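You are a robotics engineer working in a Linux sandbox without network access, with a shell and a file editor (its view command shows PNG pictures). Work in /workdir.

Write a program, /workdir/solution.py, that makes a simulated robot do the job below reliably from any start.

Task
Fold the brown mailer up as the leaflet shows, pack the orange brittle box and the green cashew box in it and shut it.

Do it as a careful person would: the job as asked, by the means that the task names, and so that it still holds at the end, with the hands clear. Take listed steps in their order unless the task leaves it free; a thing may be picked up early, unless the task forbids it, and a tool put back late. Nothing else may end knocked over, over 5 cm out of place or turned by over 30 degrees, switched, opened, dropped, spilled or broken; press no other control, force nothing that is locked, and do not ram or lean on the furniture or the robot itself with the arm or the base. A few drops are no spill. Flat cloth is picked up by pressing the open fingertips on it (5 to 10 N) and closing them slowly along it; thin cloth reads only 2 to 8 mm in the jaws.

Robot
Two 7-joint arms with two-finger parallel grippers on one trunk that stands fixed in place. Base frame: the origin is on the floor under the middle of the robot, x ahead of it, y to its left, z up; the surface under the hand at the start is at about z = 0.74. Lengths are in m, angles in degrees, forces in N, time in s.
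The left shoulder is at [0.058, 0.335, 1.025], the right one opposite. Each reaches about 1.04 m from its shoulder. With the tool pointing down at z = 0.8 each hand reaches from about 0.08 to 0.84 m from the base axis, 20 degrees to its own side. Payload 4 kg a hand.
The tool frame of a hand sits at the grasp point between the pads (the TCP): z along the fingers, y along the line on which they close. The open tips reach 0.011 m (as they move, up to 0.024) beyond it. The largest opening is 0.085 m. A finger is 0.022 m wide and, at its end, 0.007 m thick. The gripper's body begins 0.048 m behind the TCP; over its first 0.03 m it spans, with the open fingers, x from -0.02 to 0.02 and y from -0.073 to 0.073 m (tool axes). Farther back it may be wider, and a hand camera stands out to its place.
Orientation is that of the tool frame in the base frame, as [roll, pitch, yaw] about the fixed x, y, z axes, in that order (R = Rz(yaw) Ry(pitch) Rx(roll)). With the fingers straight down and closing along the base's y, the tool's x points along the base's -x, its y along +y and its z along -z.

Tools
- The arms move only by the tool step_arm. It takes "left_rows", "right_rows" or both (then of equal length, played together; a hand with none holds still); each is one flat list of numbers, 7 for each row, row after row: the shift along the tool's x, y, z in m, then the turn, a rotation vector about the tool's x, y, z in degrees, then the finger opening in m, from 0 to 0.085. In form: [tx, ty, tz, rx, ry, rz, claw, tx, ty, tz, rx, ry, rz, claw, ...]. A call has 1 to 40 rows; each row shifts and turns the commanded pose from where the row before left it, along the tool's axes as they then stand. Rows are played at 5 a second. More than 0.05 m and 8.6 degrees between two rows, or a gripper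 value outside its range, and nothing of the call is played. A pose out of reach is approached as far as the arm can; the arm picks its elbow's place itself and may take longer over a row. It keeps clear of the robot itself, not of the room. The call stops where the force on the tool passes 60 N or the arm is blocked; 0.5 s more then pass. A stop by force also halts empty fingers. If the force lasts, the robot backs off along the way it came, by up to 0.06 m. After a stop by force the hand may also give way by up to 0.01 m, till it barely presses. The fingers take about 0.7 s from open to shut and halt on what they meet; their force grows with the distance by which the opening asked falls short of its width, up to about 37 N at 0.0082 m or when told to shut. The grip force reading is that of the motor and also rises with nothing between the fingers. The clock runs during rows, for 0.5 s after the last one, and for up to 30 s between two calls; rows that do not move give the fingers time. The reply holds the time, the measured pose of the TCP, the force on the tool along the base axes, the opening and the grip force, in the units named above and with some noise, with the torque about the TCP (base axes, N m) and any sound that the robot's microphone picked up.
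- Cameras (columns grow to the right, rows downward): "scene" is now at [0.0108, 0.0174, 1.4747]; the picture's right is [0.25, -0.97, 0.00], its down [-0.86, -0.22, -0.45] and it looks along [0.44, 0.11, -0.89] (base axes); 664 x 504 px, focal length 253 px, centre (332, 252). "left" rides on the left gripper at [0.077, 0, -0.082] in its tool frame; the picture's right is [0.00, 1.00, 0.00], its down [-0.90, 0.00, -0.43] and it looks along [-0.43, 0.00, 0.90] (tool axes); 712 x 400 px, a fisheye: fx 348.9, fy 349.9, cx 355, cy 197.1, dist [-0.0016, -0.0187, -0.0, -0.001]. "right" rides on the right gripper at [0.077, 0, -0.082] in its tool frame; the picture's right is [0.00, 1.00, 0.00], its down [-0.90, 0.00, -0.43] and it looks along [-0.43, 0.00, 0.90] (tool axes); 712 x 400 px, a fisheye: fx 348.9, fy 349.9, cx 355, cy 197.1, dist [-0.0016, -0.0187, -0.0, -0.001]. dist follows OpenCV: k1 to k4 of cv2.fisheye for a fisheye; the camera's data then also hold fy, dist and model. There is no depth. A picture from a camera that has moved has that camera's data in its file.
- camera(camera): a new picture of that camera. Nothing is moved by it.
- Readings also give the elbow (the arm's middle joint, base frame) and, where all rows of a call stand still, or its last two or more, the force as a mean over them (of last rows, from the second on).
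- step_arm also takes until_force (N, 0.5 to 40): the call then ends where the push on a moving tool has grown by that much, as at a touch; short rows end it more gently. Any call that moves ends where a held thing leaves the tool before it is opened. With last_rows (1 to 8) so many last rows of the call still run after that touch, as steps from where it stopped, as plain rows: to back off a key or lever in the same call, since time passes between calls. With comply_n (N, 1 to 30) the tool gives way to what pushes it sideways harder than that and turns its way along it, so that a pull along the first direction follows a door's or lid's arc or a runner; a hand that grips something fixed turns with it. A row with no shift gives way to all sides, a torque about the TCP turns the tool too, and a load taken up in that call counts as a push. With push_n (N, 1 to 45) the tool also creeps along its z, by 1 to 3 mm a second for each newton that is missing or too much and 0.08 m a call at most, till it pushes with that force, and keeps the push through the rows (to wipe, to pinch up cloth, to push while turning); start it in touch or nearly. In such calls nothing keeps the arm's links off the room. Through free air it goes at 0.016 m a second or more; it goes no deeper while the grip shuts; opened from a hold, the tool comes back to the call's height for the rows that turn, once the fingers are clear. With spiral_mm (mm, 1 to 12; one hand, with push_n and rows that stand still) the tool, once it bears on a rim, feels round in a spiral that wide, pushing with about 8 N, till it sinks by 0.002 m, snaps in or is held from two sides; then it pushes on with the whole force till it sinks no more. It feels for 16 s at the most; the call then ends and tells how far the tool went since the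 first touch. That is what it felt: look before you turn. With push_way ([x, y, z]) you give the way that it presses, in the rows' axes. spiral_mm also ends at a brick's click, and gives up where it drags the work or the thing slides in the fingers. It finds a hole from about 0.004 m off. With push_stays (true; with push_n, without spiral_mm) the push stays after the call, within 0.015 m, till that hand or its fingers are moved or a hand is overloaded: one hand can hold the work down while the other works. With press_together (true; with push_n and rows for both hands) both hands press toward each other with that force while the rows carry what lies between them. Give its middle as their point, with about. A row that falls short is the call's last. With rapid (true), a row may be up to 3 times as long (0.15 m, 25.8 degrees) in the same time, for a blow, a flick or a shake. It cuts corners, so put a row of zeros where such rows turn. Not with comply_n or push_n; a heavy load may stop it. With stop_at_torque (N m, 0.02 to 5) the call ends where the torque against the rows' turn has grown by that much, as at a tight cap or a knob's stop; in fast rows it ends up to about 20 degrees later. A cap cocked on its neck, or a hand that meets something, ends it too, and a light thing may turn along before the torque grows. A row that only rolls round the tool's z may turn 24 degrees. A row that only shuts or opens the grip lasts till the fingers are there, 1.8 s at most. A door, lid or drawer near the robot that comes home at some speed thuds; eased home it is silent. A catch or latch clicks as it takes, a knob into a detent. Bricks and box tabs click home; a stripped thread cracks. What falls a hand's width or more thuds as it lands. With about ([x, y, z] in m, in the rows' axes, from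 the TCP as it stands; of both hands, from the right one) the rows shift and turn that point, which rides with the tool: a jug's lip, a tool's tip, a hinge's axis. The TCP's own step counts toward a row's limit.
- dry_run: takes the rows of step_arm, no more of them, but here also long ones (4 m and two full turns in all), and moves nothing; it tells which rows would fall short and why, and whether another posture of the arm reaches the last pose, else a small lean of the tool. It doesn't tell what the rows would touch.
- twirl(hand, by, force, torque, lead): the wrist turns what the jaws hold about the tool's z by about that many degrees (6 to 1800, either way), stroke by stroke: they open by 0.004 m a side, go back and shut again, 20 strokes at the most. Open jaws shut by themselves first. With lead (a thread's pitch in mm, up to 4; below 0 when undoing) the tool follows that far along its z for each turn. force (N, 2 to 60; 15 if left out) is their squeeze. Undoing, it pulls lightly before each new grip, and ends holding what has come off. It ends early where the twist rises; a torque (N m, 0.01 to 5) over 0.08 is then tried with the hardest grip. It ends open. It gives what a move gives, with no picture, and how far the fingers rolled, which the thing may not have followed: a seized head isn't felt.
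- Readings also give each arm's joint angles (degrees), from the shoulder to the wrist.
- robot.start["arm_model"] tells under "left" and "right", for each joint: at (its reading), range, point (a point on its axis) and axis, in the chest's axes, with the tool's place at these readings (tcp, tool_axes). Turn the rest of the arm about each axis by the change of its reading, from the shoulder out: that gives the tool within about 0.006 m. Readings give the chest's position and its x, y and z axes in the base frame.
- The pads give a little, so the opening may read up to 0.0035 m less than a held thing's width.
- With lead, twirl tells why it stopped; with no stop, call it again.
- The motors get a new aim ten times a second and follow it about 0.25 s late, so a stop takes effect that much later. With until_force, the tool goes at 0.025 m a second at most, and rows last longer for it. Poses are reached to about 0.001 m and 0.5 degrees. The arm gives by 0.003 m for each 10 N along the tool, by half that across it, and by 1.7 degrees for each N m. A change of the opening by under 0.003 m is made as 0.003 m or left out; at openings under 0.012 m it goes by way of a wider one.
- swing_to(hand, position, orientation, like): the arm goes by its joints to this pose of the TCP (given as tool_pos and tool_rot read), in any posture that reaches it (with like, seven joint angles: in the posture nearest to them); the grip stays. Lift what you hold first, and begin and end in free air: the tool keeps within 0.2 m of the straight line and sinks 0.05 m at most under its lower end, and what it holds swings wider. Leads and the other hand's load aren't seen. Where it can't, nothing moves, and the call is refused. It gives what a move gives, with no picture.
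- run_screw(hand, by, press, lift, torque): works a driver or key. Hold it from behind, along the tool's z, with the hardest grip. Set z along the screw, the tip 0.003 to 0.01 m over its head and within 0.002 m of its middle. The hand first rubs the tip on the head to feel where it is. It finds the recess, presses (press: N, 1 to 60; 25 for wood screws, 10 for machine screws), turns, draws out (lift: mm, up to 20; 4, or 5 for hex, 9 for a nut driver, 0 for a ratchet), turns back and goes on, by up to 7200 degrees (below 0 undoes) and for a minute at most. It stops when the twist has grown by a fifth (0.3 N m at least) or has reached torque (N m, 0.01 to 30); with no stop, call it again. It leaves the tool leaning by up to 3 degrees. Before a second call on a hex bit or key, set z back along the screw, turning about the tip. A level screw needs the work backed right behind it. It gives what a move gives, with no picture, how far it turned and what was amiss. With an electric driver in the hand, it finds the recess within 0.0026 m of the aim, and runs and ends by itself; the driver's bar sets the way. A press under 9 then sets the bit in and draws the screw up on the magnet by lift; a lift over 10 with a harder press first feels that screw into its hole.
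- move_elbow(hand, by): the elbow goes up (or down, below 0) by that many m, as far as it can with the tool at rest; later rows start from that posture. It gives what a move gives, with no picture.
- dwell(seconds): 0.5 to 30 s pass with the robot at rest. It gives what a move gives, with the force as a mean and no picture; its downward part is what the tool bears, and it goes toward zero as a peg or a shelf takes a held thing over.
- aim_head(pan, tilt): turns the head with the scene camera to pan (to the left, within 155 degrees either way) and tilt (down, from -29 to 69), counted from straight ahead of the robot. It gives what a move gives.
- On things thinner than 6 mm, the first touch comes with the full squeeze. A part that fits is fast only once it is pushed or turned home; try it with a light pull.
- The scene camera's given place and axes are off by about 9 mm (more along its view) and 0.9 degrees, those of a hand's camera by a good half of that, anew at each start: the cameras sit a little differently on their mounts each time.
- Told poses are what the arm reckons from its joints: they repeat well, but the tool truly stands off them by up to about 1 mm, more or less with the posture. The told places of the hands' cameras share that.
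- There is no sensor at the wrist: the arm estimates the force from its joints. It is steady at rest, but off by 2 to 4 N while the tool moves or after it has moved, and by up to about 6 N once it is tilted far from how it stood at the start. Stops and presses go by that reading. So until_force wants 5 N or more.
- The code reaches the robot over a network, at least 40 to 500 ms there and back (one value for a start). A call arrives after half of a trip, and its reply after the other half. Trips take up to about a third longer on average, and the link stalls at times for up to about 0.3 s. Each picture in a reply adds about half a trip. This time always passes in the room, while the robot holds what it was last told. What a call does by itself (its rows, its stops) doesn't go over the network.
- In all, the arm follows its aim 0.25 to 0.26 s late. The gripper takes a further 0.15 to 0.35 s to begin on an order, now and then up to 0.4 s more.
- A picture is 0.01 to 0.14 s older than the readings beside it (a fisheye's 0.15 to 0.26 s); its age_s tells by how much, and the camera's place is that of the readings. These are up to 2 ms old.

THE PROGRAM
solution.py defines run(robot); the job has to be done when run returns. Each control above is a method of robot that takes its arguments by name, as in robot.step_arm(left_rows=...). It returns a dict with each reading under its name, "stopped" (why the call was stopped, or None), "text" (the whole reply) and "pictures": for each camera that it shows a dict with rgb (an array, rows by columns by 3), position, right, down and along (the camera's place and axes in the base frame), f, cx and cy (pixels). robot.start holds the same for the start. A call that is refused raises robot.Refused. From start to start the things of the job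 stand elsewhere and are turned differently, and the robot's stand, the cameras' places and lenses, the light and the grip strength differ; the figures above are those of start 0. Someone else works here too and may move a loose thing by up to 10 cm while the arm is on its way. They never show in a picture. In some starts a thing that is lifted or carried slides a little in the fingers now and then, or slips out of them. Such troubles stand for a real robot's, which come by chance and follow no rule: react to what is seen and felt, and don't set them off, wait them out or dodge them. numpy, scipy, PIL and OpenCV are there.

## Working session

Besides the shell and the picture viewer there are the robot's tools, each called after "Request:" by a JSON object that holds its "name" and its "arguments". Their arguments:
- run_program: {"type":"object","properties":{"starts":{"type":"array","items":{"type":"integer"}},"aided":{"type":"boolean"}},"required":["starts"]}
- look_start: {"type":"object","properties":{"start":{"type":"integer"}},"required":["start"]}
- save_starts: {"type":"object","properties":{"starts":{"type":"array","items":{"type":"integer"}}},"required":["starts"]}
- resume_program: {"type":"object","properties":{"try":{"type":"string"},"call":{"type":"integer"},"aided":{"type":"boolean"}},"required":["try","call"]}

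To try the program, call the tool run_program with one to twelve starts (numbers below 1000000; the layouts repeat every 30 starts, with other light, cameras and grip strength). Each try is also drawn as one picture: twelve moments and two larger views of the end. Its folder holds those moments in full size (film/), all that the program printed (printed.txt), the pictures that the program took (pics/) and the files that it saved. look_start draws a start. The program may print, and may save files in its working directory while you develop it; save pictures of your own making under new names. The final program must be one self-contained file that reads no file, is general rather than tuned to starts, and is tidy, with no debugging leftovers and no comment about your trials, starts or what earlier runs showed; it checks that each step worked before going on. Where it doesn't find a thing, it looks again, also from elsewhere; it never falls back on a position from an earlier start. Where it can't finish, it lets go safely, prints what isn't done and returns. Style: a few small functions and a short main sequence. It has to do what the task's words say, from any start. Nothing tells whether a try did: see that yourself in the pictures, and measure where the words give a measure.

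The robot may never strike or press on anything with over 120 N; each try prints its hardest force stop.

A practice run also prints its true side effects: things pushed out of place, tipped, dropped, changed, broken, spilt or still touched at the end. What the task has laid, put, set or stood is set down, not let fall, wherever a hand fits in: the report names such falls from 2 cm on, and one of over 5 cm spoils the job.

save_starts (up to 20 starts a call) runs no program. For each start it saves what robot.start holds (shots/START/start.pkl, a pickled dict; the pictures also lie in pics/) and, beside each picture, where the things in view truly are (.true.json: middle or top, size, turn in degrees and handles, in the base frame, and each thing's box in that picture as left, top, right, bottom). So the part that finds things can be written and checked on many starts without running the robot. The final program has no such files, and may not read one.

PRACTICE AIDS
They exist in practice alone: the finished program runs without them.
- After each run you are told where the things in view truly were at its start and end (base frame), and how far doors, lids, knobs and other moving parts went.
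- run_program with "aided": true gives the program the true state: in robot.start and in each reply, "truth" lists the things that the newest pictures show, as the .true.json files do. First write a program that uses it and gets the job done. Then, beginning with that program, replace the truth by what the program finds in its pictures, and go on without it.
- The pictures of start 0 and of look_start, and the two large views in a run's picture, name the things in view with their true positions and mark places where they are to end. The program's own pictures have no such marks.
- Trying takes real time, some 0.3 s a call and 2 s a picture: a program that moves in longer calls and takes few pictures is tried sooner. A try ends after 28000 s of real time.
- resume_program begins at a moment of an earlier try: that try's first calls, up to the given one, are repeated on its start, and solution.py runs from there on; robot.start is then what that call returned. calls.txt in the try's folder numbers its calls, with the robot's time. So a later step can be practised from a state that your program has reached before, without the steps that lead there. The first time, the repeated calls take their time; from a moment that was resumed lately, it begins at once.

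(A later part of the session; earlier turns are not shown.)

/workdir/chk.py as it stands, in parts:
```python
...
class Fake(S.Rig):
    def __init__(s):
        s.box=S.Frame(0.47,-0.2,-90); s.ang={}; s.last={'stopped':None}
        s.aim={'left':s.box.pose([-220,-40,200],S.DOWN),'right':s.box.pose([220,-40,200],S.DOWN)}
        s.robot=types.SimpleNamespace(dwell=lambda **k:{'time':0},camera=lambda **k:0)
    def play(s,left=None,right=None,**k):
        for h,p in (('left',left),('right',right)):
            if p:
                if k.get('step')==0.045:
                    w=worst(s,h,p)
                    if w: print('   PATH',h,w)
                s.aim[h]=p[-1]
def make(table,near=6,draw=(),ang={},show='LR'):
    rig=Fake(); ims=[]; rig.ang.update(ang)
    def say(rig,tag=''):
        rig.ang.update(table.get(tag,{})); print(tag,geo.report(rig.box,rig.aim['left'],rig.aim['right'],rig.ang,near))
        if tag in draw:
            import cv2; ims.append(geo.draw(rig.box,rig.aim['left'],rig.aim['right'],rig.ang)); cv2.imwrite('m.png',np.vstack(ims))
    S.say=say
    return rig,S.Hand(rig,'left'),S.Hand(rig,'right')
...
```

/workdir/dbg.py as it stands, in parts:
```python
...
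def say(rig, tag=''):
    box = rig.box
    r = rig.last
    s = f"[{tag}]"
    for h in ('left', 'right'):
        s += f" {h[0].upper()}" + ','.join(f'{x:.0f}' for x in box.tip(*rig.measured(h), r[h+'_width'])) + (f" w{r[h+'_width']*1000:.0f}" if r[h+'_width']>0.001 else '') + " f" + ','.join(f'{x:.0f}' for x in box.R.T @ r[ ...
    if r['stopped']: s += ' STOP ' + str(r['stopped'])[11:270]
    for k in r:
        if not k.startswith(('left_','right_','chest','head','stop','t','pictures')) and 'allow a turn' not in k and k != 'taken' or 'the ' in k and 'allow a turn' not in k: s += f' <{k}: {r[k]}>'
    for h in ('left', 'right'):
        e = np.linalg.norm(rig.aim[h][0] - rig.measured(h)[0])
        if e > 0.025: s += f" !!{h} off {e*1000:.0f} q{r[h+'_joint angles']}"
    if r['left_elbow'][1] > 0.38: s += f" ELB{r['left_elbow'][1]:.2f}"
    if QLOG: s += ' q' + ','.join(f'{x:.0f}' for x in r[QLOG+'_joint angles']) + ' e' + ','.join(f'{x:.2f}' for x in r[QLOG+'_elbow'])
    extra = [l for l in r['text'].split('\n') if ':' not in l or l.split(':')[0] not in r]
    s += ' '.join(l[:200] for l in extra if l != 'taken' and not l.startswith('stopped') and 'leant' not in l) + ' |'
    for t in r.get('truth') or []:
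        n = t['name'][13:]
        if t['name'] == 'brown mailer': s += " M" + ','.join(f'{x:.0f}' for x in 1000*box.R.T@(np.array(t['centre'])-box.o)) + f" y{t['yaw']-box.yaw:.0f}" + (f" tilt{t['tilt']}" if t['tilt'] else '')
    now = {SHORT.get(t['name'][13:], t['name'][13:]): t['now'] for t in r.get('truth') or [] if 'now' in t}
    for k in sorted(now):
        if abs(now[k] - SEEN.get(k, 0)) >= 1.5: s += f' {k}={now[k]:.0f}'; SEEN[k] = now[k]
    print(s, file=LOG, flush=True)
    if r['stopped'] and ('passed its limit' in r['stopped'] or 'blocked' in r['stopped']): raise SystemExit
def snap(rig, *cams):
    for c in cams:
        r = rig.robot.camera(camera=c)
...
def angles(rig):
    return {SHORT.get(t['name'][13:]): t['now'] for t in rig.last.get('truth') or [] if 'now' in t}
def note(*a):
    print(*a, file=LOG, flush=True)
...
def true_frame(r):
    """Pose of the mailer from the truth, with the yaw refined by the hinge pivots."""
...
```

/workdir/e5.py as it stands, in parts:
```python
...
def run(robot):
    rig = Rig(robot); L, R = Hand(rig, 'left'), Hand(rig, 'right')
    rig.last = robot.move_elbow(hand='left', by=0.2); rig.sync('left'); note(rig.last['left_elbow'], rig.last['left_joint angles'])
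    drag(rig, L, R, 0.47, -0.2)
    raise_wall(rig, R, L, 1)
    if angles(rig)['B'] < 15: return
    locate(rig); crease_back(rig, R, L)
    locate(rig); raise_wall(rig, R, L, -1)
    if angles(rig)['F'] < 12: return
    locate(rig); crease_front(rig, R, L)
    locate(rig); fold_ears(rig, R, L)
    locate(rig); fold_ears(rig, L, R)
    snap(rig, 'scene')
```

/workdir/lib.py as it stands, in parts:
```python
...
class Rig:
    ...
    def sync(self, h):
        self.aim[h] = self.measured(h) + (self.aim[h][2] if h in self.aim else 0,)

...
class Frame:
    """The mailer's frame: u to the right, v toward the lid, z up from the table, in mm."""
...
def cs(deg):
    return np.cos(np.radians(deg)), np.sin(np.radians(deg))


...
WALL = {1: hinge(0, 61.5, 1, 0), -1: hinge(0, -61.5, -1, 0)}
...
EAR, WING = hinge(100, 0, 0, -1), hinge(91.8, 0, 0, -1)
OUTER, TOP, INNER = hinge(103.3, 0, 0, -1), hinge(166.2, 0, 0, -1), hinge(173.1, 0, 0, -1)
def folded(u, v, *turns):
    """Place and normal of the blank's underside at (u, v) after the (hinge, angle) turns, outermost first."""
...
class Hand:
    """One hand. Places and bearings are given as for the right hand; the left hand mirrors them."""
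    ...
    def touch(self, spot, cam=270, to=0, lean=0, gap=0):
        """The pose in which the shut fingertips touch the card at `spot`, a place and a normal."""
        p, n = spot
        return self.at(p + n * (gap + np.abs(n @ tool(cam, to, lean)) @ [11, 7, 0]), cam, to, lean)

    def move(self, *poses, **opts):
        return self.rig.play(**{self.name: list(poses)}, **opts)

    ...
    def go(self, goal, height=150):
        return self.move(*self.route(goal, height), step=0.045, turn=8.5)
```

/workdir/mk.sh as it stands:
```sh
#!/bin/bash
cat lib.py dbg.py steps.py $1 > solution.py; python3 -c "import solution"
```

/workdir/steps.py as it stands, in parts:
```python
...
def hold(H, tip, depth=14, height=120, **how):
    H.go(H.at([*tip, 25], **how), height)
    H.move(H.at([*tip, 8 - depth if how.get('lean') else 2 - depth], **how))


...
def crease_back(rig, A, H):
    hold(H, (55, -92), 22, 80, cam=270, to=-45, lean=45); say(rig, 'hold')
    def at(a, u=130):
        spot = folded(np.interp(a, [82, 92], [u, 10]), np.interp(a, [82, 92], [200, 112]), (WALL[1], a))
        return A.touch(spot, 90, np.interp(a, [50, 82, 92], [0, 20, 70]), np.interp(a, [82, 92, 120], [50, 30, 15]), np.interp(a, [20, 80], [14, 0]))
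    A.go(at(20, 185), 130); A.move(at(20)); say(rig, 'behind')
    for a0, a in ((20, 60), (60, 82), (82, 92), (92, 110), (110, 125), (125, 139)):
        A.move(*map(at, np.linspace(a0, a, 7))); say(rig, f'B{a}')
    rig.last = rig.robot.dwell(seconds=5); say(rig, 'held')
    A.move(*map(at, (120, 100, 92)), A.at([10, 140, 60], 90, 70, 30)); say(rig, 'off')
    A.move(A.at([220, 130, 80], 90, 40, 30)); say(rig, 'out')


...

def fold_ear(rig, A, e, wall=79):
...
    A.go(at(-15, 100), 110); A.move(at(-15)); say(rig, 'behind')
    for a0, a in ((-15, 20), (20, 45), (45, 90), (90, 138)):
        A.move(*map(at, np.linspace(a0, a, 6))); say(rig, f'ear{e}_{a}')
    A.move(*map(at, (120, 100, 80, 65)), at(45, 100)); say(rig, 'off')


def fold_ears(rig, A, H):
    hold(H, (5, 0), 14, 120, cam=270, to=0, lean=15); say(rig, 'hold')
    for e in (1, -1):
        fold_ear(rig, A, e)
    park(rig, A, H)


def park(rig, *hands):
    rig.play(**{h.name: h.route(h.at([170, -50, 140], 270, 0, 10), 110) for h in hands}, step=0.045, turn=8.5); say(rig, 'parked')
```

```bash
cd /workdir && ./lg 1 200 | sed -n '1p;19,$p'
```

```text
[0.237, 0.351, 1.4059] [-4.7, 25.4, -30.6, 84.6, 13.1, 73.5, 152.8]
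[B125] L-53,-91,9 f-11,-4,41 R11,41,48 f1,2,2 | M1,-0,3 y0 tilt1 B=124 rbe=1 ro=-0
[B139] L-53,-91,9 f-11,-4,41 R10,31,41 f-1,6,3 | M1,-0,3 y0 tilt1 B=136 lbe=-2 rbe=-1
[held] L-53,-91,9 f-11,-4,41 R10,30,41 f-1,5,3 | M1,-0,3 y0 tilt1 lbe=-4 rbe=-4
[off] L-53,-91,9 f-10,-4,40 R10,140,60 f-1,-0,1 | M1,-0,2 y0 B=76 lbe=-1 rbe=8
[out] L-53,-91,9 f-11,-3,41 R220,130,80 f-2,1,-0 | M1,-0,2 y0
[hold] L-19,-32,6 f-9,-4,36 R220,129,79 f-1,1,-1 | M1,-0,1 y0
[edge] L-19,-31,6 f-8,-3,35 R132,-92,4 w51 f8,2,6 | M1,1,1 y0
[ear58] L-19,-31,6 f-8,-3,35 R101,-92,55 w50 f4,1,4 | M1,1,1 y0 rfe=63
[under] L-18,-31,6 f-7,-3,35 R110,-92,26 w50 f-1,0,-2 | M1,1,1 y0 rfe=32
[pinch] L-18,-31,6 f-7,-3,35 R119,-92,19 w3 f-3,1,-2 | M1,1,1 y0 rfe=45
[wall] L-17,-31,6 f-6,-3,34 R120,-67,36 w3 f-0,-2,2 | M2,1,1 y0 F=50
[let go] L-17,-31,6 f-6,-3,34 R154,-66,62 w30 f-2,-0,-1 | M2,1,1 y0 F=22 rfe=29
[flat] L-17,-31,6 f-5,-3,34 R149,-76,8 f-3,2,2 | M2,1,1 y0 F=11 rfe=-1
[up] L-17,-31,6 f-5,-3,34 R124,-60,48 f-2,-0,-1 | M2,1,1 y0 F=16 rfe=11
[hold] L-13,12,4 f-3,-1,23 R122,-60,48 f-1,-0,-0 | M0,1,1 y0 B=75
[behind] L-13,12,4 f-3,-1,23 R30,-145,6 f-1,0,-1 | M0,1,1 y0
[F90] L-13,15,4 f-1,1,21 R30,-76,46 f-1,-4,-0 | M1,6,1 y1 B=73 F=83
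[F105] L-13,15,4 f-0,2,20 R30,-63,46 f-1,-4,2 | M1,6,1 y1 F=97
[F120] L-13,15,5 f-1,1,21 R29,-53,44 f-2,-7,5 | M2,6,2 y1 tilt1 F=111 ro=-2 rt=2
[F141] L-13,15,4 f-1,2,20 R30,-37,33 f-2,-4,6 | M1,7,1 y2 F=135 lo=0 rfe=-0 ro=0
[held] L-13,15,4 f-1,2,20 R30,-37,32 f-2,-3,5 | M2,7,1 y2 lfe=-2
[off] L-13,15,4 f-1,2,20 R30,-105,40 f-1,1,-1 | M2,7,1 y2 F=78 rfe=9
[parked] L-170,-50,140 f0,1,2 R170,-51,138 f-1,0,-2 | M1,5,1 y2
[hold] L-4,-0,3 f-4,-1,16 R167,-61,138 f-0,1,-1 | M1,1,1 y0
[behind] L-4,-0,3 f-4,-2,17 R142,89,12 f-2,-0,2 | M1,1,1 y0
[ear1_20] L-4,-0,3 f-4,-2,18 R148,61,17 f-1,1,0 | M1,1,1 y0 rbe=22
[ear1_45] L-4,-0,3 f-4,-2,17 R143,41,22 f-1,1,-2 | M1,1,1 y0 rbe=45
[ear1_90] L-4,-0,3 f-3,-2,17 R107,19,25 f-0,1,-1 | M1,1,1 y0 rbe=89
[ear1_138] L-4,-0,3 f-3,-2,17 R72,25,24 f-1,-1,-1 | M1,1,1 y0 B=71 rbe=134
[off] L-3,-0,3 f-3,-2,17 R180,4,29 f-1,0,-1 | M1,1,1 y0 rbe=67
[behind] L-3,-0,4 f-3,-2,17 R142,-89,12 f-1,-0,-2 | M1,1,1 y0
[ear-1_20] L-3,-0,4 f-3,-2,17 R148,-61,18 f-1,-0,-3 | M1,1,1 y0 rfe=19
[ear-1_45] L-3,-0,4 f-3,-1,17 R142,-42,22 f-2,-0,-3 | M1,1,1 y0 rfe=43
[ear-1_90] L-3,0,4 f-3,-2,17 R106,-19,26 f0,1,-2 | M1,1,1 y0 rfe=90
[ear-1_138] L-3,0,4 f-3,-1,17 R73,-26,24 f-1,1,-1 | M1,1,1 y0 F=75 rfe=137
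[off] L-3,0,4 f-3,-1,17 R180,-5,29 f-2,0,-1 | M1,1,1 y0 rfe=68
[parked] L-171,-50,139 f1,1,1 R169,-51,141 f-0,-0,1 | M1,1,2 y0
[hold] L-171,-51,139 f1,1,1 R5,-0,3 f1,-3,20 | M0,0,1 y0
[behind] L-142,89,11 f-0,1,2 R5,-0,3 f1,-3,21 | M0,0,1 y0
[ear1_20] L-149,60,16 f-1,3,2 R5,-0,3 f1,-3,21 | M0,0,1 y0 B=74 lbe=21
[ear1_45] L-143,40,20 f0,3,1 R5,0,3 f1,-3,21 ELB0.41 | M0,0,1 y0 lbe=45
[ear1_90] L-106,17,25 f-1,3,2 R5,0,3 f1,-3,20 | M-1,0,1 y0 lbe=89
[ear1_138] L-73,25,23 f-0,0,2 R5,0,3 f1,-3,20 | M-1,0,1 y0 B=71 lbe=134
[off] L-174,-1,28 f0,3,3 R5,0,3 f-0,-3,21 <the left upper arm leant on something, up to 32 N: > <hardest press of base, trunk or arm so far: 31 N> ELB0.44 | M-1,0,1 y0 lbe=69
[behind] L-142,-87,14 f-0,5,4 R4,-0,3 f1,1,6 <the left upper arm leant on something, up to 9 N: > <hardest press of base, trunk or arm so far: 51 N> | M1,-9,1 y6 F=60 lfe=-8
[ear-1_20] L-148,-61,17 f1,2,2 R4,-0,4 f-1,1,2 <hardest press of base, trunk or arm so far: 51 N> | M1,-9,1 y7 F=63 lfe=-1
[ear-1_45] L-142,-41,21 f0,2,0 R4,-0,4 f-0,1,2 <hardest press of base, trunk or arm so far: 51 N> | M1,-9,1 y7
[ear-1_90] L-107,-18,26 f0,2,1 R4,0,4 f-0,1,2 <hardest press of base, trunk or arm so far: 51 N> | M1,-9,1 y6
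[ear-1_138] L-73,-26,25 f-1,2,3 R4,0,4 f-1,1,2 <hardest press of base, trunk or arm so far: 51 N> | M1,-9,1 y6
[off] L-180,-4,29 f2,2,2 R4,0,4 f-0,1,2 <hardest press of base, trunk or arm so far: 51 N> ELB0.38 | M1,-9,1 y6 lbe=67
[parked] L-170,-50,140 f1,1,1 R170,-50,141 f-1,1,-1 <hardest press of base, trunk or arm so far: 51 N> | M1,-9,1 y6
```

```bash
cd /workdir
cat > e6.py <<'E'

def locate(rig):
    if not any(t['name'] == 'brown mailer' for t in rig.last['truth']): note('no truth')
    rig.box = true_frame(rig.last)
    return rig.box

def run(robot):
    global QLOG
    rig = Rig(robot); L, R = Hand(rig, 'left'), Hand(rig, 'right')
    QLOG = 'left'
    locate(rig); say(rig, 'start')
    rig.last = robot.move_elbow(hand='left', by=0.2); rig.sync('left'); say(rig, 'elbow')
    L.move(*[rig.aim['left']] * 20); say(rig, 'still')
    hold(R, (5, 0), 14, 120, cam=270, to=0, lean=15)
    e = -1; A = L
    def at(a, d=47):
        spot = folded(100 + d, e * 77, (EAR, a), (WALL[e], 66))
        return A.touch(spot, 270, e * np.interp(a, [0, 45, 135], [45, 10, -15]), 43)
    A.go(at(-15, 100), 110); say(rig, 'go')
    rig.last = robot.move_elbow(hand='left', by=0.2); rig.sync('left'); say(rig, 'elbow')
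    A.move(at(-15)); say(rig, 'behind')
    A.move(*map(at, np.linspace(-15, 45, 7))); say(rig, '45')
    A.move(*map(at, np.linspace(45, 138, 9))); say(rig, '138')
    QLOG = None
    for t in (0, 10, 30, 30, 30):
        if t: rig.last = robot.dwell(seconds=t)
        say(rig, f'held {t}')
        A.move(*map(at, (120, 100, 80, 65, 60, 60, 60))); say(rig, 'off')
        A.move(*map(at, np.linspace(60, 138, 9)))
    A.move(*map(at, (120, 100, 80, 65, 60, 60, 60))); say(rig, 'off')
    for t in (10, 30, 30):
        rig.last = robot.dwell(seconds=t); note(angles(rig).get('lfe'))
E
./mk.sh e6.py; tail -2 runs/029_start2/calls.txt
```

```text
86 187.2 s step_arm
87 187.3 s camera
```

Request:
{"name": "resume_program", "arguments": {"try": "runs/029_start2", "call": 87, "aided": true}}

```text
start 2: the program ran to its end; ended at 406 s after 27 calls; force stops 0; side effects: order box is still touched; picture: runs/030_start2/film.png
truly, at the start (base frame, m): brown mailer middle [0.482, -0.13, 0.741], turned -85.0 degrees; orange brittle box middle [0.53, 0.176, 0.749], turned -7.0 degrees; brown mailer inside top [0.486, -0.13, 0.743], turned -85.0 degrees; green cashew box middle [0.421, 0.306, 0.75], turned -1.0 degrees; brown mailer right outer wall middle [0.494, -0.264, 0.741], turned to 0.0 degrees (shut 90.0, open 0.0); brown mailer right wall top middle [0.497, -0.299, 0.741], turned to 0.0 degrees (shut 90.0, open 0.0); brown mailer right front ear middle [0.402, -0.265, 0.741], turned to -0.0 degrees (shut 90.0, open 0.0); brown mailer right back ear middle [0.585, -0.248, 0.741], turned to 0.0 degrees (shut 90.0, open 0.0); brown mailer right inner wall middle [0.5, -0.333, 0.741], turned to 0.0 degrees (shut 90.0, open 0.0); brown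 mailer front wall middle [0.389, -0.139, 0.741], turned to 0.0 degrees (shut 90.0, open 0.0); brown mailer back wall middle [0.574, -0.121, 0.741], turned to -0.0 degrees (shut 90.0, open 0.0); leaflet middle [0.728, 0.278, 0.873], turned -92.0 degrees; brown mailer right lid wing middle [0.677, -0.228, 0.741], turned to 0.0 degrees (shut 90.0, open 0.0); brown mailer left inner wall middle [0.463, 0.073, 0.741], turned to 0.0 degrees (shut 90.0, open 0.0); brown mailer lid middle [0.665, -0.113, 0.741], turned to -0.0 degrees (shut 90.0, open 0.0); brown mailer left wall top middle [0.466, 0.039, 0.741], turned to 0.0 degrees (shut 90.0, open 0.0)
truly, at the end (base frame, m): brown mailer middle [0.474, -0.203, 0.741], turned -81.0 degrees; orange brittle box middle [0.53, 0.176, 0.749], turned -7.0 degrees; brown mailer inside top [0.478, -0.202, 0.743], turned -81.0 degrees; green cashew box middle [0.421, 0.306, 0.75], turned -1.0 degrees; brown mailer left front ear middle [0.412, -0.11, 0.779], turned to 86.8 degrees (shut 90.0, open 0.0); brown mailer left outer wall middle [0.453, -0.07, 0.741], turned to 0.0 degrees (shut 90.0, open 0.0); brown mailer left wall top middle [0.447, -0.035, 0.742], turned to 0.4 degrees (shut 90.0, open 0.0); brown mailer front wall middle [0.403, -0.215, 0.771], turned to 69.3 degrees (shut 90.0, open 0.0); brown mailer back wall middle [0.546, -0.191, 0.771], turned to 69.9 degrees (shut 90.0, open 0.0); brown mailer left inner wall middle [0.441, -0.001, 0.742], turned to -0.1 degrees (shut 90.0, open 0.0); brown mailer left back ear middle [0.504, -0.086, 0.779], turned to 67.2 degrees (shut 90.0, open 0.0); brown mailer right front ear middle [0.445, -0.319, 0.779], turned to 67.8 degrees (shut 90.0, open 0.0); brown mailer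 right back ear middle [0.54, -0.304, 0.779], turned to 66.3 degrees (shut 90.0, open 0.0); brown mailer right outer wall middle [0.496, -0.336, 0.741], turned to 0.0 degrees (shut 90.0, open 0.0); brown mailer lid middle [0.577, -0.186, 0.857], turned to 0.2 degrees (shut 90.0, open 0.0); brown mailer right wall top middle [0.502, -0.37, 0.742], turned to 0.6 degrees (shut 90.0, open 0.0)
truly, parts that move: brown mailer right outer wall turns from 90 (shut) to 0 (open) degrees: 0 at the start, -2.5 to 0.8 on the way, 0 at the end; brown mailer right wall top turns from 90 (shut) to 0 (open) degrees: 0 at the start, 0 to 2.1 on the way, 0.6 at the end; brown mailer right front ear turns from 90 (shut) to 0 (open) degrees: -0 at the start, -1.8 to 136.6 on the way, 67.8 at the end; brown mailer right back ear turns from 90 (shut) to 0 (open) degrees: 0 at the start, -3.5 to 133.8 on the way, 66.3 at the end; brown mailer right inner wall turns from 90 (shut) to 0 (open) degrees: 0 at the start, 0 to 0 on the way, -0 at the end; brown mailer front wall turns from 90 (shut) to 0 (open) degrees: 0 at the start, 0 to 135.5 on the way, 69.3 at the end; brown mailer back wall turns from 90 (shut) to 0 (open) degrees: -0 at the start, -0 to 137.1 on the way, 69.9 at the end; brown mailer right lid wing turns from 90 (shut) to 0 (open) degrees: 0 at the start, 0 to 10.3 on the way, 1.4 at the end
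```

```bash
cd /workdir; ./lg 1 220
```

```text
[start] L-174,-21,140 f1,1,1 R164,-59,140 f-0,1,-1 <arm_model: {'left': {'at': [-20.7, 35.25, -62.53, 83.96, 31.38, 79.63, 136.94], 'range': [[-175.0, 175.0], [-126.0, 126.0], [-175.0, 175.0], [2.0, 145.0], [-175.0, 175.
[elbow] L-174,-21,140 f0,1,1 R163,-59,140 f-0,1,-1 <left hand out of reach, approached as far as the arm can: row 1> <hardest press of base, trunk or arm so far: 51 N> q26,33,-21,93,5,48,131 e0.26,0.24,1.38 | M0,0,1 y-0
[still] L-174,-21,140 f0,1,1 R163,-59,140 f-0,1,-1 <hardest press of base, trunk or arm so far: 51 N> q26,33,-21,93,5,48,131 e0.26,0.24,1.38 | M0,0,1 y-0
[go] L-193,-103,8 f-3,-0,20 R4,-1,3 f2,-5,21 <hardest press of base, trunk or arm so far: 51 N> q82,52,20,145,-13,-51,107 e0.11,0.00,1.28 | M0,0,1 y-0 B=70 F=63
[elbow] L-193,-103,8 f-3,-0,19 R4,-1,3 f2,-5,21 <left hand out of reach, approached as far as the arm can: row 1> <hardest press of base, trunk or arm so far: 51 N> q81,52,18,145,-14,-51,109 e0.12,0.00,1.28 | M0,0,1 y-0
[behind] L-150,-91,8 f-17,-3,28 R4,-1,3 f2,-5,21 <hardest press of base, trunk or arm so far: 51 N> q79,48,16,136,-18,-40,117 e0.13,0.02,1.30 | M0,0,1 y-0
[45] L-142,-45,16 f-1,1,0 R4,-1,3 f2,-5,21 <hardest press of base, trunk or arm so far: 51 N> q23,48,-16,128,29,-32,112 e0.35,0.21,1.31 | M0,0,1 y-0 F=70 lfe=40
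[138] L-72,-33,21 f0,4,2 R4,-1,3 f2,-5,21 <hardest press of base, trunk or arm so far: 51 N> q-1,69,-57,102,50,14,101 e0.45,0.34,1.18 | M0,0,1 y-0 lfe=144
[held 0] L-72,-33,21 f0,4,2 R4,-1,3 f2,-5,21 <hardest press of base, trunk or arm so far: 51 N> | M0,0,1 y-0
[off] L-134,-36,20 f1,2,2 R4,-1,3 f1,-5,21 <hardest press of base, trunk or arm so far: 51 N> | M0,0,1 y-0 lfe=75
[held 10] L-72,-33,21 f0,3,2 R4,-1,3 f1,-4,21 <hardest press of base, trunk or arm so far: 51 N> | M-1,0,1 y-0 lfe=144
[off] L-134,-36,20 f2,3,2 R4,-1,3 f1,-4,21 <hardest press of base, trunk or arm so far: 51 N> | M-1,0,1 y-0 lfe=86
[held 30] L-72,-33,21 f1,3,2 R4,-0,3 f1,-4,21 <hardest press of base, trunk or arm so far: 51 N> | M-1,1,1 y-0 lfe=144
[off] L-134,-36,20 f1,3,2 R4,-0,3 f1,-3,20 <hardest press of base, trunk or arm so far: 51 N> | M-1,1,1 y-0 lfe=86
[held 30] L-72,-33,21 f-1,3,2 R4,0,3 f1,-3,20 <hardest press of base, trunk or arm so far: 51 N> | M-1,1,1 y-0 lfe=145
[off] L-133,-36,20 f1,2,2 R4,0,3 f1,-3,20 <hardest press of base, trunk or arm so far: 51 N> | M-1,1,1 y-0 lfe=87
[held 30] L-72,-33,21 f-1,4,1 R4,0,3 f-0,-3,18 <hardest press of base, trunk or arm so far: 51 N> | M-1,1,1 y-0 lfe=145
[off] L-134,-36,21 f1,1,2 R4,0,3 f-0,-2,18 <hardest press of base, trunk or arm so far: 51 N> | M-1,1,1 y-0 lfe=87
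[off] L-133,-36,20 f0,2,2 R4,0,3 f-0,-2,18 <hardest press of base, trunk or arm so far: 51 N> | M-1,1,1 y-0
86.8
86.8
86.8
```

```bash
cd /workdir
python3 - <<'E'
s=open('steps.py').read()
a=s.index("def fold_ear("); b=s.index("def fold_ears")
s=s[:a]+'''def fold_ear(rig, A, e, wall=77):
    def at(a, d=47):
        spot = folded(100 + d, e * 77, (EAR, a), (WALL[e], wall))
        if e > 0:
            return A.touch(spot, 270, np.interp(a, [0, 45, 145], [50, 25, 0]), np.interp(a, [90, 145], [43, 25]))
        return A.touch(spot, 270, np.interp(a, [0, 45, 145], [-45, -10, 20]), np.interp(a, [0, 90], [28, 22]))
    A.go(at(-15, 70 + 20 * e), 110); A.move(at(-15)); say(rig, 'behind')
    for a0, a in ((-15, 45), (45, 100), (100, 150)):
        A.move(*map(at, np.linspace(a0, a, 7))); say(rig, f'ear{e}_{a}')
    rig.last = rig.robot.dwell(seconds=10)
    A.move(*map(at, (130, 110, 90, 70)), at(60, 60)); say(rig, 'off')


'''+s[b:]
s=s.replace("dwell(seconds=5)","dwell(seconds=10)")
s+='''

def fold_side(rig, A, H):
    hold(H, (30, 0), 16, 120, cam=270, to=0, lean=15); say(rig, 'hold')
    def outer(u, z): return A.at([u, 0, z], 270, 0, 8, 50, -1)
    A.go(outer(245, 15))
    A.move(outer(245, -1), outer(230, -1), step=0.004); say(rig, 'edge')
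    def arc(a): return outer(98 + 132 * cs(a)[0], 132 * cs(a)[1] - 0.5 - np.interp(a, [15, 60], [0, 14]))
    for part in ((2, 5, 10), (15, 20, 30), (40, 50, 60)):
        A.move(*map(arc, part)); say(rig, f'side{part[-1]}')
    def inner(u, z, w=75): return A.at([u, 0, z], 270, 0, 0, w, 1)
    A.move(outer(200, 90), outer(260, 90), inner(250, 90), inner(250, 40)); say(rig, 'behind')
    def up(a): return inner(103.3 + 132 * cs(a)[0] + 13, 132 * cs(a)[1] - 17)
    A.move(*map(up, range(30, 91, 10))); say(rig, 'up')
    def over(b, w=75):
        p, n = folded(220, 0, (INNER, b / 2), (TOP, b / 2), (OUTER, 90))
        return inner(p[0] + np.interp(b, [0, 30, 75, 90], [12, 8, 8, 0]), p[2], w)
    for b0, b in ((0, 30), (30, 60), (60, 90), (90, 120), (120, 150)):
        A.move(*map(over, np.linspace(b0, b, 5))); say(rig, f'over{b}')
    for w in (40, 20, 0):
        A.move(*[A.at([100, 0, 24], 270, 0, 0, w)] * 4, step=0.01); say(rig, f'pinch{w}')
    A.move(*[A.at([100, 0, 24], 270, 0, 0, 40)] * 4); say(rig, 'open')
    snap(rig, 'scene')
    park(rig, A, H)
'''
open('steps.py','w').write(s)
s=open('chk.py').read()
s=s.replace("                s.aim[h]=p[-1]","""                d=min(np.linalg.norm(q[0]-0.313*q[1][:,2]-[0.058,0.335 if h=='left' else -0.335,1.025]) for q in p)
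                if d<0.285: print(f'   WRIST {h} {d:.3f}')
                s.aim[h]=p[-1]""").replace("S.Frame(0.47,-0.2,-90)","S.Frame(0.485,-0.22,-90)")
open('chk.py','w').write(s)
s=open('e5.py').read()
s=s.replace("0.47, -0.2","0.485, -0.22").replace("    snap(rig, 'scene')","    locate(rig); fold_side(rig, R, L)")
open('e5.py','w').write(s)
E
./mk.sh e5.py; cat > c.py <<'E'
from chk import *
t={}
for a in (45,100,150): t[f'ear1_{a}']=dict(rbe=a); t[f'ear-1_{a}']=dict(rfe=a,rbe=88)
t['off']=dict(rbe=88); t['parked']=dict(rfe=88)
rig,L,R=make(t,ang=dict(B=77,F=77))
S.fold_ears(rig,R,L); print('left')
S.say=lambda *a:0; rig.ang.update(lbe=0,lfe=0); S.fold_ears(rig,L,R)
t={'side10':dict(ro=10),'side30':dict(ro=30),'side60':dict(ro=60),'behind':dict(ro=28),'up':dict(ro=90),'pinch20':dict(rt=90,ri=90)}
for b in (30,60,90,120,150): t[f'over{b}']=dict(rt=b/2,ri=b/2)
rig,L,R=make(t,ang=dict(B=77,F=77,lbe=88,lfe=88,rbe=90,rfe=90))
S.fold_side(rig,R,L)
E
python3 c.py | ./flt
```

```text
hold  L: R: | hands 158 (L wrist, R cam)
behind  L: R: | hands 143 (L link, R link)
ear1_45  L: R: rbe/padP 0.0 rbe/folP 1.3 rw/link 1.7 | hands 119 (L link, R link)
ear1_100  L: R: rbe/padP 0.0 rbe/folP 0.2 rw/body 0.7 | hands 72 (L link, R link)
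ear1_150  L: R: LID/body 0.2 rbe/padP 0.0 rbe/folP 2.0 rw/body -1.3 | hands 16 (L link, R link)
off  L: R: | hands 112 (L link, R link)
   WRIST right 0.267
   WRIST right 0.266
behind  L: R: | hands 123 (L link, R link)
   WRIST right 0.266
ear-1_45  L: R: rfe/padP 0.0 rfe/folP -0.8 | hands 92 (L link, R link)
ear-1_100  L: R: rfe/padP 0.0 rfe/folP -1.3 | hands 45 (L link, R link)
ear-1_150  L: R: rfe/padP 0.0 rfe/folP 2.2 | hands 8 (L link, R link)
off  L: R: | hands 87 (L link, R link)
parked  L: R: | hands 245 (L link, R link)
left
hold  L: lbe/link 3.3 lfe/link 3.3 R: | hands 182 (L wrist, R cam)
edge  L: lbe/link 3.3 lfe/link 3.3 R: rt/padP 4.3 ri/padN -0.7 ri/folN 1.8 | hands 141 (L link, R link)
side10  L: lbe/link 3.3 lfe/link 3.3 R: ri/padN -1.2 ri/folN 1.8 | hands 141 (L link, R link)
side30  L: lbe/link 3.3 lfe/link 3.3 R: ri/padN -1.0 ri/folN 1.8 | hands 130 (L link, R link)
side60  L: lbe/link 3.3 lfe/link 3.3 R: ri/padN -1.3 ri/folN 2.6 | hands 94 (L link, R folP)
behind  L: lbe/link 3.3 lfe/link 3.3 R: | hands 209 (L link, R link)
up  L: lbe/link 3.3 lfe/link 3.3 R: ri/padP 4.6 ri/folP -0.8 | hands 92 (L link, R folP)
over30  L: lbe/link 3.3 lfe/link 3.3 R: ri/padP 0.9 ri/folP -0.5 | hands 68 (L link, R folP)
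over60  L: lbe/link 3.3 lfe/link 3.3 R: ri/padP 0.5 ri/folP 2.6 | hands 42 (L link, R folP)
over90  L: lbe/link 3.3 lfe/link 3.3 R: ri/padP -0.0 ri/folP 3.0 | hands 14 (L link, R folP)
over120  L: lbe/link 3.3 lfe/link 3.3 R: ri/padP 0.0 | hands 16 (L link, R link)
over150  L: lbe/link 3.3 lfe/link 3.3 R: ri/padP -0.0 | hands 31 (L link, R link)
pinch40  L: lbe/link 3.3 lfe/link 3.3 R: ri/padP -1.3 ri/folP -0.4 | hands 25 (L link, R link)
pinch20  L: lbe/link 3.3 lfe/link 3.3 R: ro/padN 5.3 ri/padP 5.0 | hands 26 (L link, R link)
pinch0  L: lbe/link 3.3 lfe/link 3.3 R: rbe/padP -1.3 rbe/link 2.8 rfe/padP -1.3 rfe/link 2.8 ro/padN -1.2 ro/folN -0.7 rt/padN 1.4 rt/folP -0.4 ri/padP -1.3 ri/folP -0.4 | hands 28 (L link, R link)
open  L: lbe/link 3.3 lfe/link 3.3 R: | hands 25 (L link, R link)
parked  L: R: | hands 245 (L link, R link)
```

```bash
cd /workdir && python3 - <<'E'
s=open('steps.py').read()
s=s.replace("np.interp(a, [0, 45, 145], [50, 25, 0]), np.interp(a, [90, 145], [43, 25]))","np.interp(a, [0, 45, 145], [45, 15, -15]), np.interp(a, [90, 145], [43, 35]))")
s=s.replace("np.interp(a, [0, 45, 145], [-45, -10, 20]), np.interp(a, [0, 90], [28, 22]))","np.interp(a, [0, 45, 145], [-30, 0, 25]), 28)")
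s=s.replace("hold(H, (5, 0), 14, 120","hold(H, (20, 0), 15, 120").replace("hold(H, (30, 0), 16, 120","hold(H, (25, 0), 17, 120")
open('steps.py','w').write(s)
s=open('e5.py').read()
s=s.replace("    locate(rig); fold_ears(rig, L, R)\n","    global QLOG; QLOG = 'left'\n    locate(rig); fold_ears(rig, L, R)\n    QLOG = None\n")
s=s.replace("    rig.last = robot.move_elbow(hand='left', by=0.2); rig.sync('left'); note(rig.last['left_elbow'], rig.last['left_joint angles'])\n","")
open('e5.py','w').write(s)
s=open('dbg.py').read()
s=s.replace("and k != 'taken' or","and k not in ('taken','arm_model') and not k.startswith('hardest') or")
open('dbg.py','w').write(s)
E
./mk.sh e5.py; python3 c.py | ./flt | head -14
```

```text
hold  L: R: | hands 173 (L wrist, R cam)
behind  L: R: | hands 154 (L link, R link)
ear1_45  L: R: rbe/padP -0.0 rbe/folP 1.0 | hands 135 (L link, R link)
ear1_100  L: R: rbe/padP -0.0 rbe/folP 0.6 | hands 88 (L link, R link)
ear1_150  L: R: rbe/padP -0.0 rbe/folP 3.2 | hands 42 (L link, R link)
off  L: R: | hands 130 (L link, R link)
behind  L: R: | hands 133 (L link, R link)
ear-1_45  L: R: rfe/padP 0.0 rfe/folP -0.8 | hands 111 (L link, R link)
ear-1_100  L: R: rfe/padP 0.0 rfe/folP -1.1 | hands 67 (L link, R link)
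ear-1_150  L: R: rfe/padP 0.0 rfe/folP 2.8 | hands 28 (L link, R link)
off  L: R: | hands 109 (L link, R link)
parked  L: R: | hands 245 (L link, R link)
left
hold  L: R: | hands 178 (L wrist, R cam)
```

Request:
{"name": "run_program", "arguments": {"starts": [2], "aided": true}}

```text
start 2: the program ran to its end; ended at 270 s after 105 calls; force stops 0; side effects: none; picture: runs/031_start2/film.png
truly, at the start (base frame, m): brown mailer middle [0.482, -0.13, 0.741], turned -85.0 degrees; orange brittle box middle [0.53, 0.176, 0.749], turned -7.0 degrees; brown mailer inside top [0.486, -0.13, 0.743], turned -85.0 degrees; green cashew box middle [0.421, 0.306, 0.75], turned -1.0 degrees; brown mailer right outer wall middle [0.494, -0.264, 0.741], turned to 0.0 degrees (shut 90.0, open 0.0); brown mailer right wall top middle [0.497, -0.299, 0.741], turned to 0.0 degrees (shut 90.0, open 0.0); brown mailer right front ear middle [0.402, -0.265, 0.741], turned to -0.0 degrees (shut 90.0, open 0.0); brown mailer right back ear middle [0.585, -0.248, 0.741], turned to 0.0 degrees (shut 90.0, open 0.0); brown mailer right inner wall middle [0.5, -0.333, 0.741], turned to 0.0 degrees (shut 90.0, open 0.0); brown mailer front wall middle [0.389, -0.139, 0.741], turned to 0.0 degrees (shut 90.0, open 0.0); brown mailer back wall middle [0.574, -0.121, 0.741], turned to -0.0 degrees (shut 90.0, open 0.0); leaflet middle [0.728, 0.278, 0.873], turned -92.0 degrees; brown mailer right lid wing middle [0.677, -0.228, 0.741], turned to 0.0 degrees (shut 90.0, open 0.0); brown mailer left inner wall middle [0.463, 0.073, 0.741], turned to 0.0 degrees (shut 90.0, open 0.0); brown mailer lid middle [0.665, -0.113, 0.741], turned to -0.0 degrees (shut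 90.0, open 0.0); brown mailer left wall top middle [0.466, 0.039, 0.741], turned to 0.0 degrees (shut 90.0, open 0.0)
truly, at the end (base frame, m): brown mailer middle [0.495, -0.222, 0.741], turned -87.0 degrees; orange brittle box middle [0.53, 0.176, 0.749], turned -7.0 degrees; brown mailer inside top [0.499, -0.222, 0.743], turned -87.0 degrees; green cashew box middle [0.421, 0.306, 0.75], turned -1.0 degrees; brown mailer right front ear middle [0.458, -0.324, 0.778], turned to 89.4 degrees (shut 90.0, open 0.0); brown mailer left front ear middle [0.447, -0.124, 0.778], turned to 89.5 degrees (shut 90.0, open 0.0); brown mailer right lid wing middle [0.603, -0.332, 0.859], turned to 1.2 degrees (shut 90.0, open 0.0); brown mailer right wall top middle [0.504, -0.391, 0.742], turned to 2.6 degrees (shut 90.0, open 0.0); brown mailer left wall top middle [0.487, -0.052, 0.742], turned to 0.3 degrees (shut 90.0, open 0.0); brown mailer left lid wing middle [0.592, -0.101, 0.859], turned to 0.0 degrees (shut 90.0, open 0.0); brown mailer right inner wall middle [0.506, -0.426, 0.743], turned to -1.5 degrees (shut 90.0, open 0.0); brown mailer left inner wall middle [0.485, -0.018, 0.742], turned to -0.0 degrees (shut 90.0, open 0.0); brown mailer right back ear middle [0.546, -0.32, 0.779], turned to 88.2 degrees (shut 90.0, open 0.0); brown mailer right outer wall middle [0.502, -0.357, 0.742], turned to 0.2 degrees (shut 90.0, open 0.0); brown mailer left back ear middle [0.536, -0.118, 0.779], turned to 86.8 degrees (shut 90.0, open 0.0); brown mailer left outer wall middle [0.488, -0.087, 0.742], turned to 0.0 degrees (shut 90.0, open 0.0)
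truly, parts that move: brown mailer right outer wall turns from 90 (shut) to 0 (open) degrees: 0 at the start, -2.8 to 2.2 on the way, 0.2 at the end; brown mailer right wall top turns from 90 (shut) to 0 (open) degrees: 0 at the start, 0 to 8.2 on the way, 2.6 at the end; brown mailer right front ear turns from 90 (shut) to 0 (open) degrees: -0 at the start, -2.7 to 150.9 on the way, 89.4 at the end; brown mailer right back ear turns from 90 (shut) to 0 (open) degrees: 0 at the start, -4.7 to 148.6 on the way, 88.2 at the end; brown mailer right inner wall turns from 90 (shut) to 0 (open) degrees: 0 at the start, -1.6 to 8 on the way, -1.5 at the end; brown mailer front wall turns from 90 (shut) to 0 (open) degrees: 0 at the start, 0 to 136 on the way, 74.9 at the end; brown mailer back wall turns from 90 (shut) to 0 (open) degrees: -0 at the start, -0 to 137.6 on the way, 70.6 at the end; brown mailer right lid wing turns from 90 (shut) to 0 (open) degrees: 0 at the start, 0 to 10.2 on the way, 1.2 at the end
```

```bash
cd /workdir && ./lg 1 200 | sed -n '41,$p'
```

```text
[hold] L-18,1,4 f-4,-1,18 R168,-60,138 f-2,-0,-1 | M1,-0,1 y0
[behind] L-18,1,4 f-4,-1,18 R151,85,32 f-1,1,1 <right hand out of reach, approached as far as the arm can: row 4 (row 4: joint 6, 7 at its end (1 is at the shoulder); short by 0.024 m and 2.0 degrees)
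[ear1_45] L-18,1,4 f-4,-1,18 R146,86,22 f-2,1,1 <right hand out of reach, approached as far as the arm can: row 1 (row 1: joint 6, 7 at its end (1 is at the shoulder); short by 0.012 m and 1.0 degrees
[ear1_100] L-18,1,4 f-4,-1,18 R99,18,27 f-1,1,-2 | M1,1,1 y0 B=81 rbe=99
[ear1_150] L-18,1,4 f-4,-1,18 R64,31,24 f0,0,-1 | M1,1,1 y0 B=75 rbe=149
[off] L-18,1,4 f-3,-0,17 R139,20,27 f-2,1,-1 | M1,1,1 y0 rbe=88
[behind] L-18,1,4 f-3,-0,18 R141,-90,10 f-2,-1,-2 | M1,1,1 y0
[ear-1_45] L-18,1,4 f-3,-0,17 R142,-42,21 f-2,-1,-1 | M1,1,1 y0 rfe=44
[ear-1_100] L-18,1,4 f-3,-0,18 R100,-18,27 f0,1,-1 | M1,1,1 y0 rfe=102
[ear-1_150] L-18,1,4 f-2,0,17 R64,-32,24 f-0,1,-1 | M1,1,1 y0 F=77 rfe=151
[off] L-17,1,4 f-3,0,18 R140,-21,26 f-2,1,-1 | M1,1,1 y0 rfe=89
[parked] L-170,-50,139 f0,1,1 R169,-50,140 f-1,1,-2 | M1,-0,1 y0
[hold] L-170,-50,140 f0,2,1 R20,1,3 f0,-3,20 q9,47,-59,88,39,59,103 e0.36,0.29,1.32 | M0,0,1 y0
[behind] L-141,90,10 f-0,2,2 R20,1,3 f0,-2,20 q9,88,-66,29,25,87,147 e0.48,0.28,1.04 | M0,0,1 y0
[ear1_45] L-141,41,22 f-1,2,2 R20,1,3 f0,-3,20 ELB0.41 q-11,78,-66,83,35,38,136 e0.46,0.41,1.12 | M0,0,1 y0 lbe=46
[ear1_100] L-99,19,27 f-1,1,2 R20,1,3 f0,-2,20 q-1,66,-52,97,40,13,121 e0.44,0.35,1.20 | M0,0,1 y0 lbe=99
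[ear1_150] L-64,32,25 f-1,1,1 R20,1,3 f0,-2,20 q16,57,-35,94,39,9,110 e0.40,0.24,1.26 | M0,0,1 y0 B=71 lbe=147
[off] L-139,21,28 f1,3,0 R20,1,3 f1,-3,21 ELB0.42 q-12,75,-64,92,38,29,130 e0.45,0.42,1.14 | M0,1,1 y0 lbe=87
[behind] L-141,-89,10 f-0,1,2 R20,1,3 f0,-2,20 q52,41,6,120,43,-11,84 e0.23,0.11,1.34 | M0,1,1 y0
[ear-1_45] L-142,-41,22 f-2,0,1 R20,1,3 f0,-2,20 q4,57,-51,104,54,22,97 e0.41,0.32,1.26 | M-1,1,1 y0 lfe=44
[ear-1_100] L-99,-18,27 f-1,1,3 R20,1,3 f-0,-2,20 q4,67,-60,86,46,40,109 e0.45,0.31,1.19 | M-1,1,1 y0 lfe=102
[ear-1_150] L-64,-32,24 f-1,3,2 R20,1,3 f-0,-2,20 q9,71,-62,77,42,47,112 e0.45,0.28,1.17 | M-1,1,1 y0 F=75 lfe=151
[off] L-140,-21,26 f1,1,1 R20,1,3 f0,-2,20 q0,62,-56,98,51,29,104 e0.43,0.34,1.23 | M-1,1,1 y0 lfe=90
[parked] L-169,-50,140 f1,1,1 R169,-50,140 f-1,0,-2 q9,48,-60,88,41,60,102 e0.37,0.29,1.31 | M-1,1,1 y0
[hold] L-23,1,3 f-5,-1,21 R170,-52,140 f-0,1,-2 | M2,-0,1 y0
[edge] L-22,1,3 f-5,-1,22 R210,1,4 w51 f8,-0,3 | M2,-0,1 y0
[side10] L-22,1,3 f-5,-1,21 R207,0,26 w51 f5,2,-0 | M2,-0,1 y0 ri=8 ro=2 rt=8
[side30] L-22,1,3 f-5,-1,21 R187,-0,63 w50 f-1,1,-0 | M2,-0,1 y0 ri=-2 ro=0 rt=2
[side60] L-22,1,3 f-5,-1,22 R138,-0,103 w50 f-1,1,-1 | M2,-0,1 y0
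[behind] L-22,1,3 f-5,-1,22 R287,0,39 w75 f0,0,-1 | M2,-0,1 y0
[up] L-22,1,3 f-4,-1,21 R154,-1,115 w75 f-0,-0,-1 | M2,-0,1 y0
[over30] L-22,1,3 f-4,-1,21 R124,-0,111 w75 f0,-0,0 | M2,-0,1 y0
[over60] L-22,1,3 f-4,-1,21 R105,-1,94 w75 f-0,0,0 | M2,-0,1 y0
[over90] L-22,1,3 f-4,-1,21 R89,-0,69 w75 f-0,1,-1 | M2,-0,1 y0
[over120] L-22,1,3 f-4,-1,21 R93,-1,44 w75 f0,0,-0 | M2,-0,1 y0
[over150] L-22,1,3 f-4,-1,21 R109,-0,26 w75 f-1,-0,-1 | M2,-0,1 y0
[pinch40] L-22,1,3 f-4,-1,21 R99,-0,23 w40 f0,0,0 | M2,-0,1 y0
[pinch20] L-22,1,3 f-4,-1,21 R99,-0,23 w20 f0,-0,-0 | M2,1,1 y0
[pinch0] L-22,1,3 f-4,-1,21 R100,-0,23 w3 f-0,1,-1 | M2,1,1 y0 rbe=92 rfe=92
[open] L-22,1,3 f-4,-0,21 R99,-0,23 w40 f-0,1,-0 | M2,1,1 y0 rbe=88 rfe=89
[parked] L-169,-50,140 f1,2,0 R170,-50,139 f-1,-0,-1 | M2,-0,1 y0
```

```bash
cd /workdir && grep -n dwell runs/031_start2/calls.txt | tail -1; cat > e6.py <<'E'

def locate(rig):
    if not any(t['name'] == 'brown mailer' for t in rig.last['truth']): note('no truth')
    rig.box = true_frame(rig.last)
    return rig.box

def run(robot):
    rig = Rig(robot); L, R = Hand(rig, 'left'), Hand(rig, 'right')
    locate(rig); A, H = R, L
    hold(H, (25, 0), 19, 120, cam=270, to=0, lean=15)
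    for push, lean, z0 in ((5, 8, -0.5), (8, 8, -2.5), (5, 15, -2.5)):
        def outer(u, z): return A.at([u, 0, z], 270, 0, lean, 50, -1)
        A.go(outer(245, 15), 60)
        A.move(outer(245, -1), outer(235.5 - push, -1), step=0.004); say(rig, 'edge')
        def arc(a): return outer(103.3 - push + 132.2 * cs(a)[0], 132.2 * cs(a)[1] + z0 - np.interp(a, [15, 60], [0, 14]))
        for a in (4, 8, 12, 16, 20, 25, 30, 40):
            A.move(arc(a - 2), arc(a)); say(rig, f'side{a}')
            if a > 8 and angles(rig).get('ri', 0) + angles(rig).get('ro', 0) + angles(rig).get('rt', 0) < 5: break
        else:
            break
E
./mk.sh e6.py
```

```text
83:83 232.7 s dwell
```

Request:
{"name": "resume_program", "arguments": {"try": "runs/031_start2", "call": 85, "aided": true}}

```text
start 2: the program ran to its end; ended at 265 s after 22 calls; force stops 0; side effects: order box is still touched; picture: runs/032_start2/film.png
truly, at the start (base frame, m): brown mailer middle [0.482, -0.13, 0.741], turned -85.0 degrees; orange brittle box middle [0.53, 0.176, 0.749], turned -7.0 degrees; brown mailer inside top [0.486, -0.13, 0.743], turned -85.0 degrees; green cashew box middle [0.421, 0.306, 0.75], turned -1.0 degrees; brown mailer right outer wall middle [0.494, -0.264, 0.741], turned to 0.0 degrees (shut 90.0, open 0.0); brown mailer right wall top middle [0.497, -0.299, 0.741], turned to 0.0 degrees (shut 90.0, open 0.0); brown mailer right front ear middle [0.402, -0.265, 0.741], turned to -0.0 degrees (shut 90.0, open 0.0); brown mailer right back ear middle [0.585, -0.248, 0.741], turned to 0.0 degrees (shut 90.0, open 0.0); brown mailer right inner wall middle [0.5, -0.333, 0.741], turned to 0.0 degrees (shut 90.0, open 0.0); brown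 mailer front wall middle [0.389, -0.139, 0.741], turned to 0.0 degrees (shut 90.0, open 0.0); brown mailer back wall middle [0.574, -0.121, 0.741], turned to -0.0 degrees (shut 90.0, open 0.0); leaflet middle [0.728, 0.278, 0.873], turned -92.0 degrees; brown mailer right lid wing middle [0.677, -0.228, 0.741], turned to 0.0 degrees (shut 90.0, open 0.0); brown mailer left inner wall middle [0.463, 0.073, 0.741], turned to 0.0 degrees (shut 90.0, open 0.0); brown mailer lid middle [0.665, -0.113, 0.741], turned to -0.0 degrees (shut 90.0, open 0.0); brown mailer left wall top middle [0.466, 0.039, 0.741], turned to 0.0 degrees (shut 90.0, open 0.0)
truly, at the end (base frame, m): brown mailer middle [0.495, -0.222, 0.741], turned -87.0 degrees; orange brittle box middle [0.53, 0.176, 0.749], turned -7.0 degrees; brown mailer inside top [0.499, -0.221, 0.743], turned -87.0 degrees; green cashew box middle [0.421, 0.306, 0.75], turned -1.0 degrees; brown mailer front wall middle [0.426, -0.225, 0.772], turned to 74.9 degrees (shut 90.0, open 0.0); brown mailer back wall middle [0.567, -0.218, 0.771], turned to 70.6 degrees (shut 90.0, open 0.0); brown mailer left front ear middle [0.448, -0.124, 0.778], turned to 89.5 degrees (shut 90.0, open 0.0); brown mailer left back ear middle [0.536, -0.118, 0.779], turned to 86.8 degrees (shut 90.0, open 0.0); brown mailer right wall top middle [0.504, -0.391, 0.742], turned to 6.6 degrees (shut 90.0, open 0.0); brown mailer right inner wall middle [0.506, -0.425, 0.745], turned to -1.6 degrees (shut 90.0, open 0.0); brown mailer right outer wall middle [0.502, -0.356, 0.742], turned to 0.1 degrees (shut 90.0, open 0.0); brown mailer right back ear middle [0.546, -0.32, 0.779], turned to 88.1 degrees (shut 90.0, open 0.0); brown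 mailer right front ear middle [0.458, -0.324, 0.778], turned to 89.3 degrees (shut 90.0, open 0.0); brown mailer left outer wall middle [0.489, -0.087, 0.741], turned to 0.0 degrees (shut 90.0, open 0.0); brown mailer right lid wing middle [0.603, -0.332, 0.859], turned to 1.2 degrees (shut 90.0, open 0.0); brown mailer left wall top middle [0.487, -0.052, 0.742], turned to 0.3 degrees (shut 90.0, open 0.0)
truly, parts that move: brown mailer right outer wall turns from 90 (shut) to 0 (open) degrees: 0 at the start, -2.8 to 12.8 on the way, 0.1 at the end; brown mailer right wall top turns from 90 (shut) to 0 (open) degrees: 0 at the start, 0 to 27.5 on the way, 6.6 at the end; brown mailer right front ear turns from 90 (shut) to 0 (open) degrees: -0 at the start, -2.7 to 150.9 on the way, 89.3 at the end; brown mailer right back ear turns from 90 (shut) to 0 (open) degrees: 0 at the start, -4.7 to 148.6 on the way, 88.1 at the end; brown mailer right inner wall turns from 90 (shut) to 0 (open) degrees: 0 at the start, -1.6 to 14.8 on the way, -1.6 at the end; brown mailer front wall turns from 90 (shut) to 0 (open) degrees: 0 at the start, 0 to 136 on the way, 74.9 at the end; brown mailer back wall turns from 90 (shut) to 0 (open) degrees: -0 at the start, -0 to 137.6 on the way, 70.6 at the end; brown mailer right lid wing turns from 90 (shut) to 0 (open) degrees: 0 at the start, 0 to 10.2 on the way, 1.2 at the end
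```

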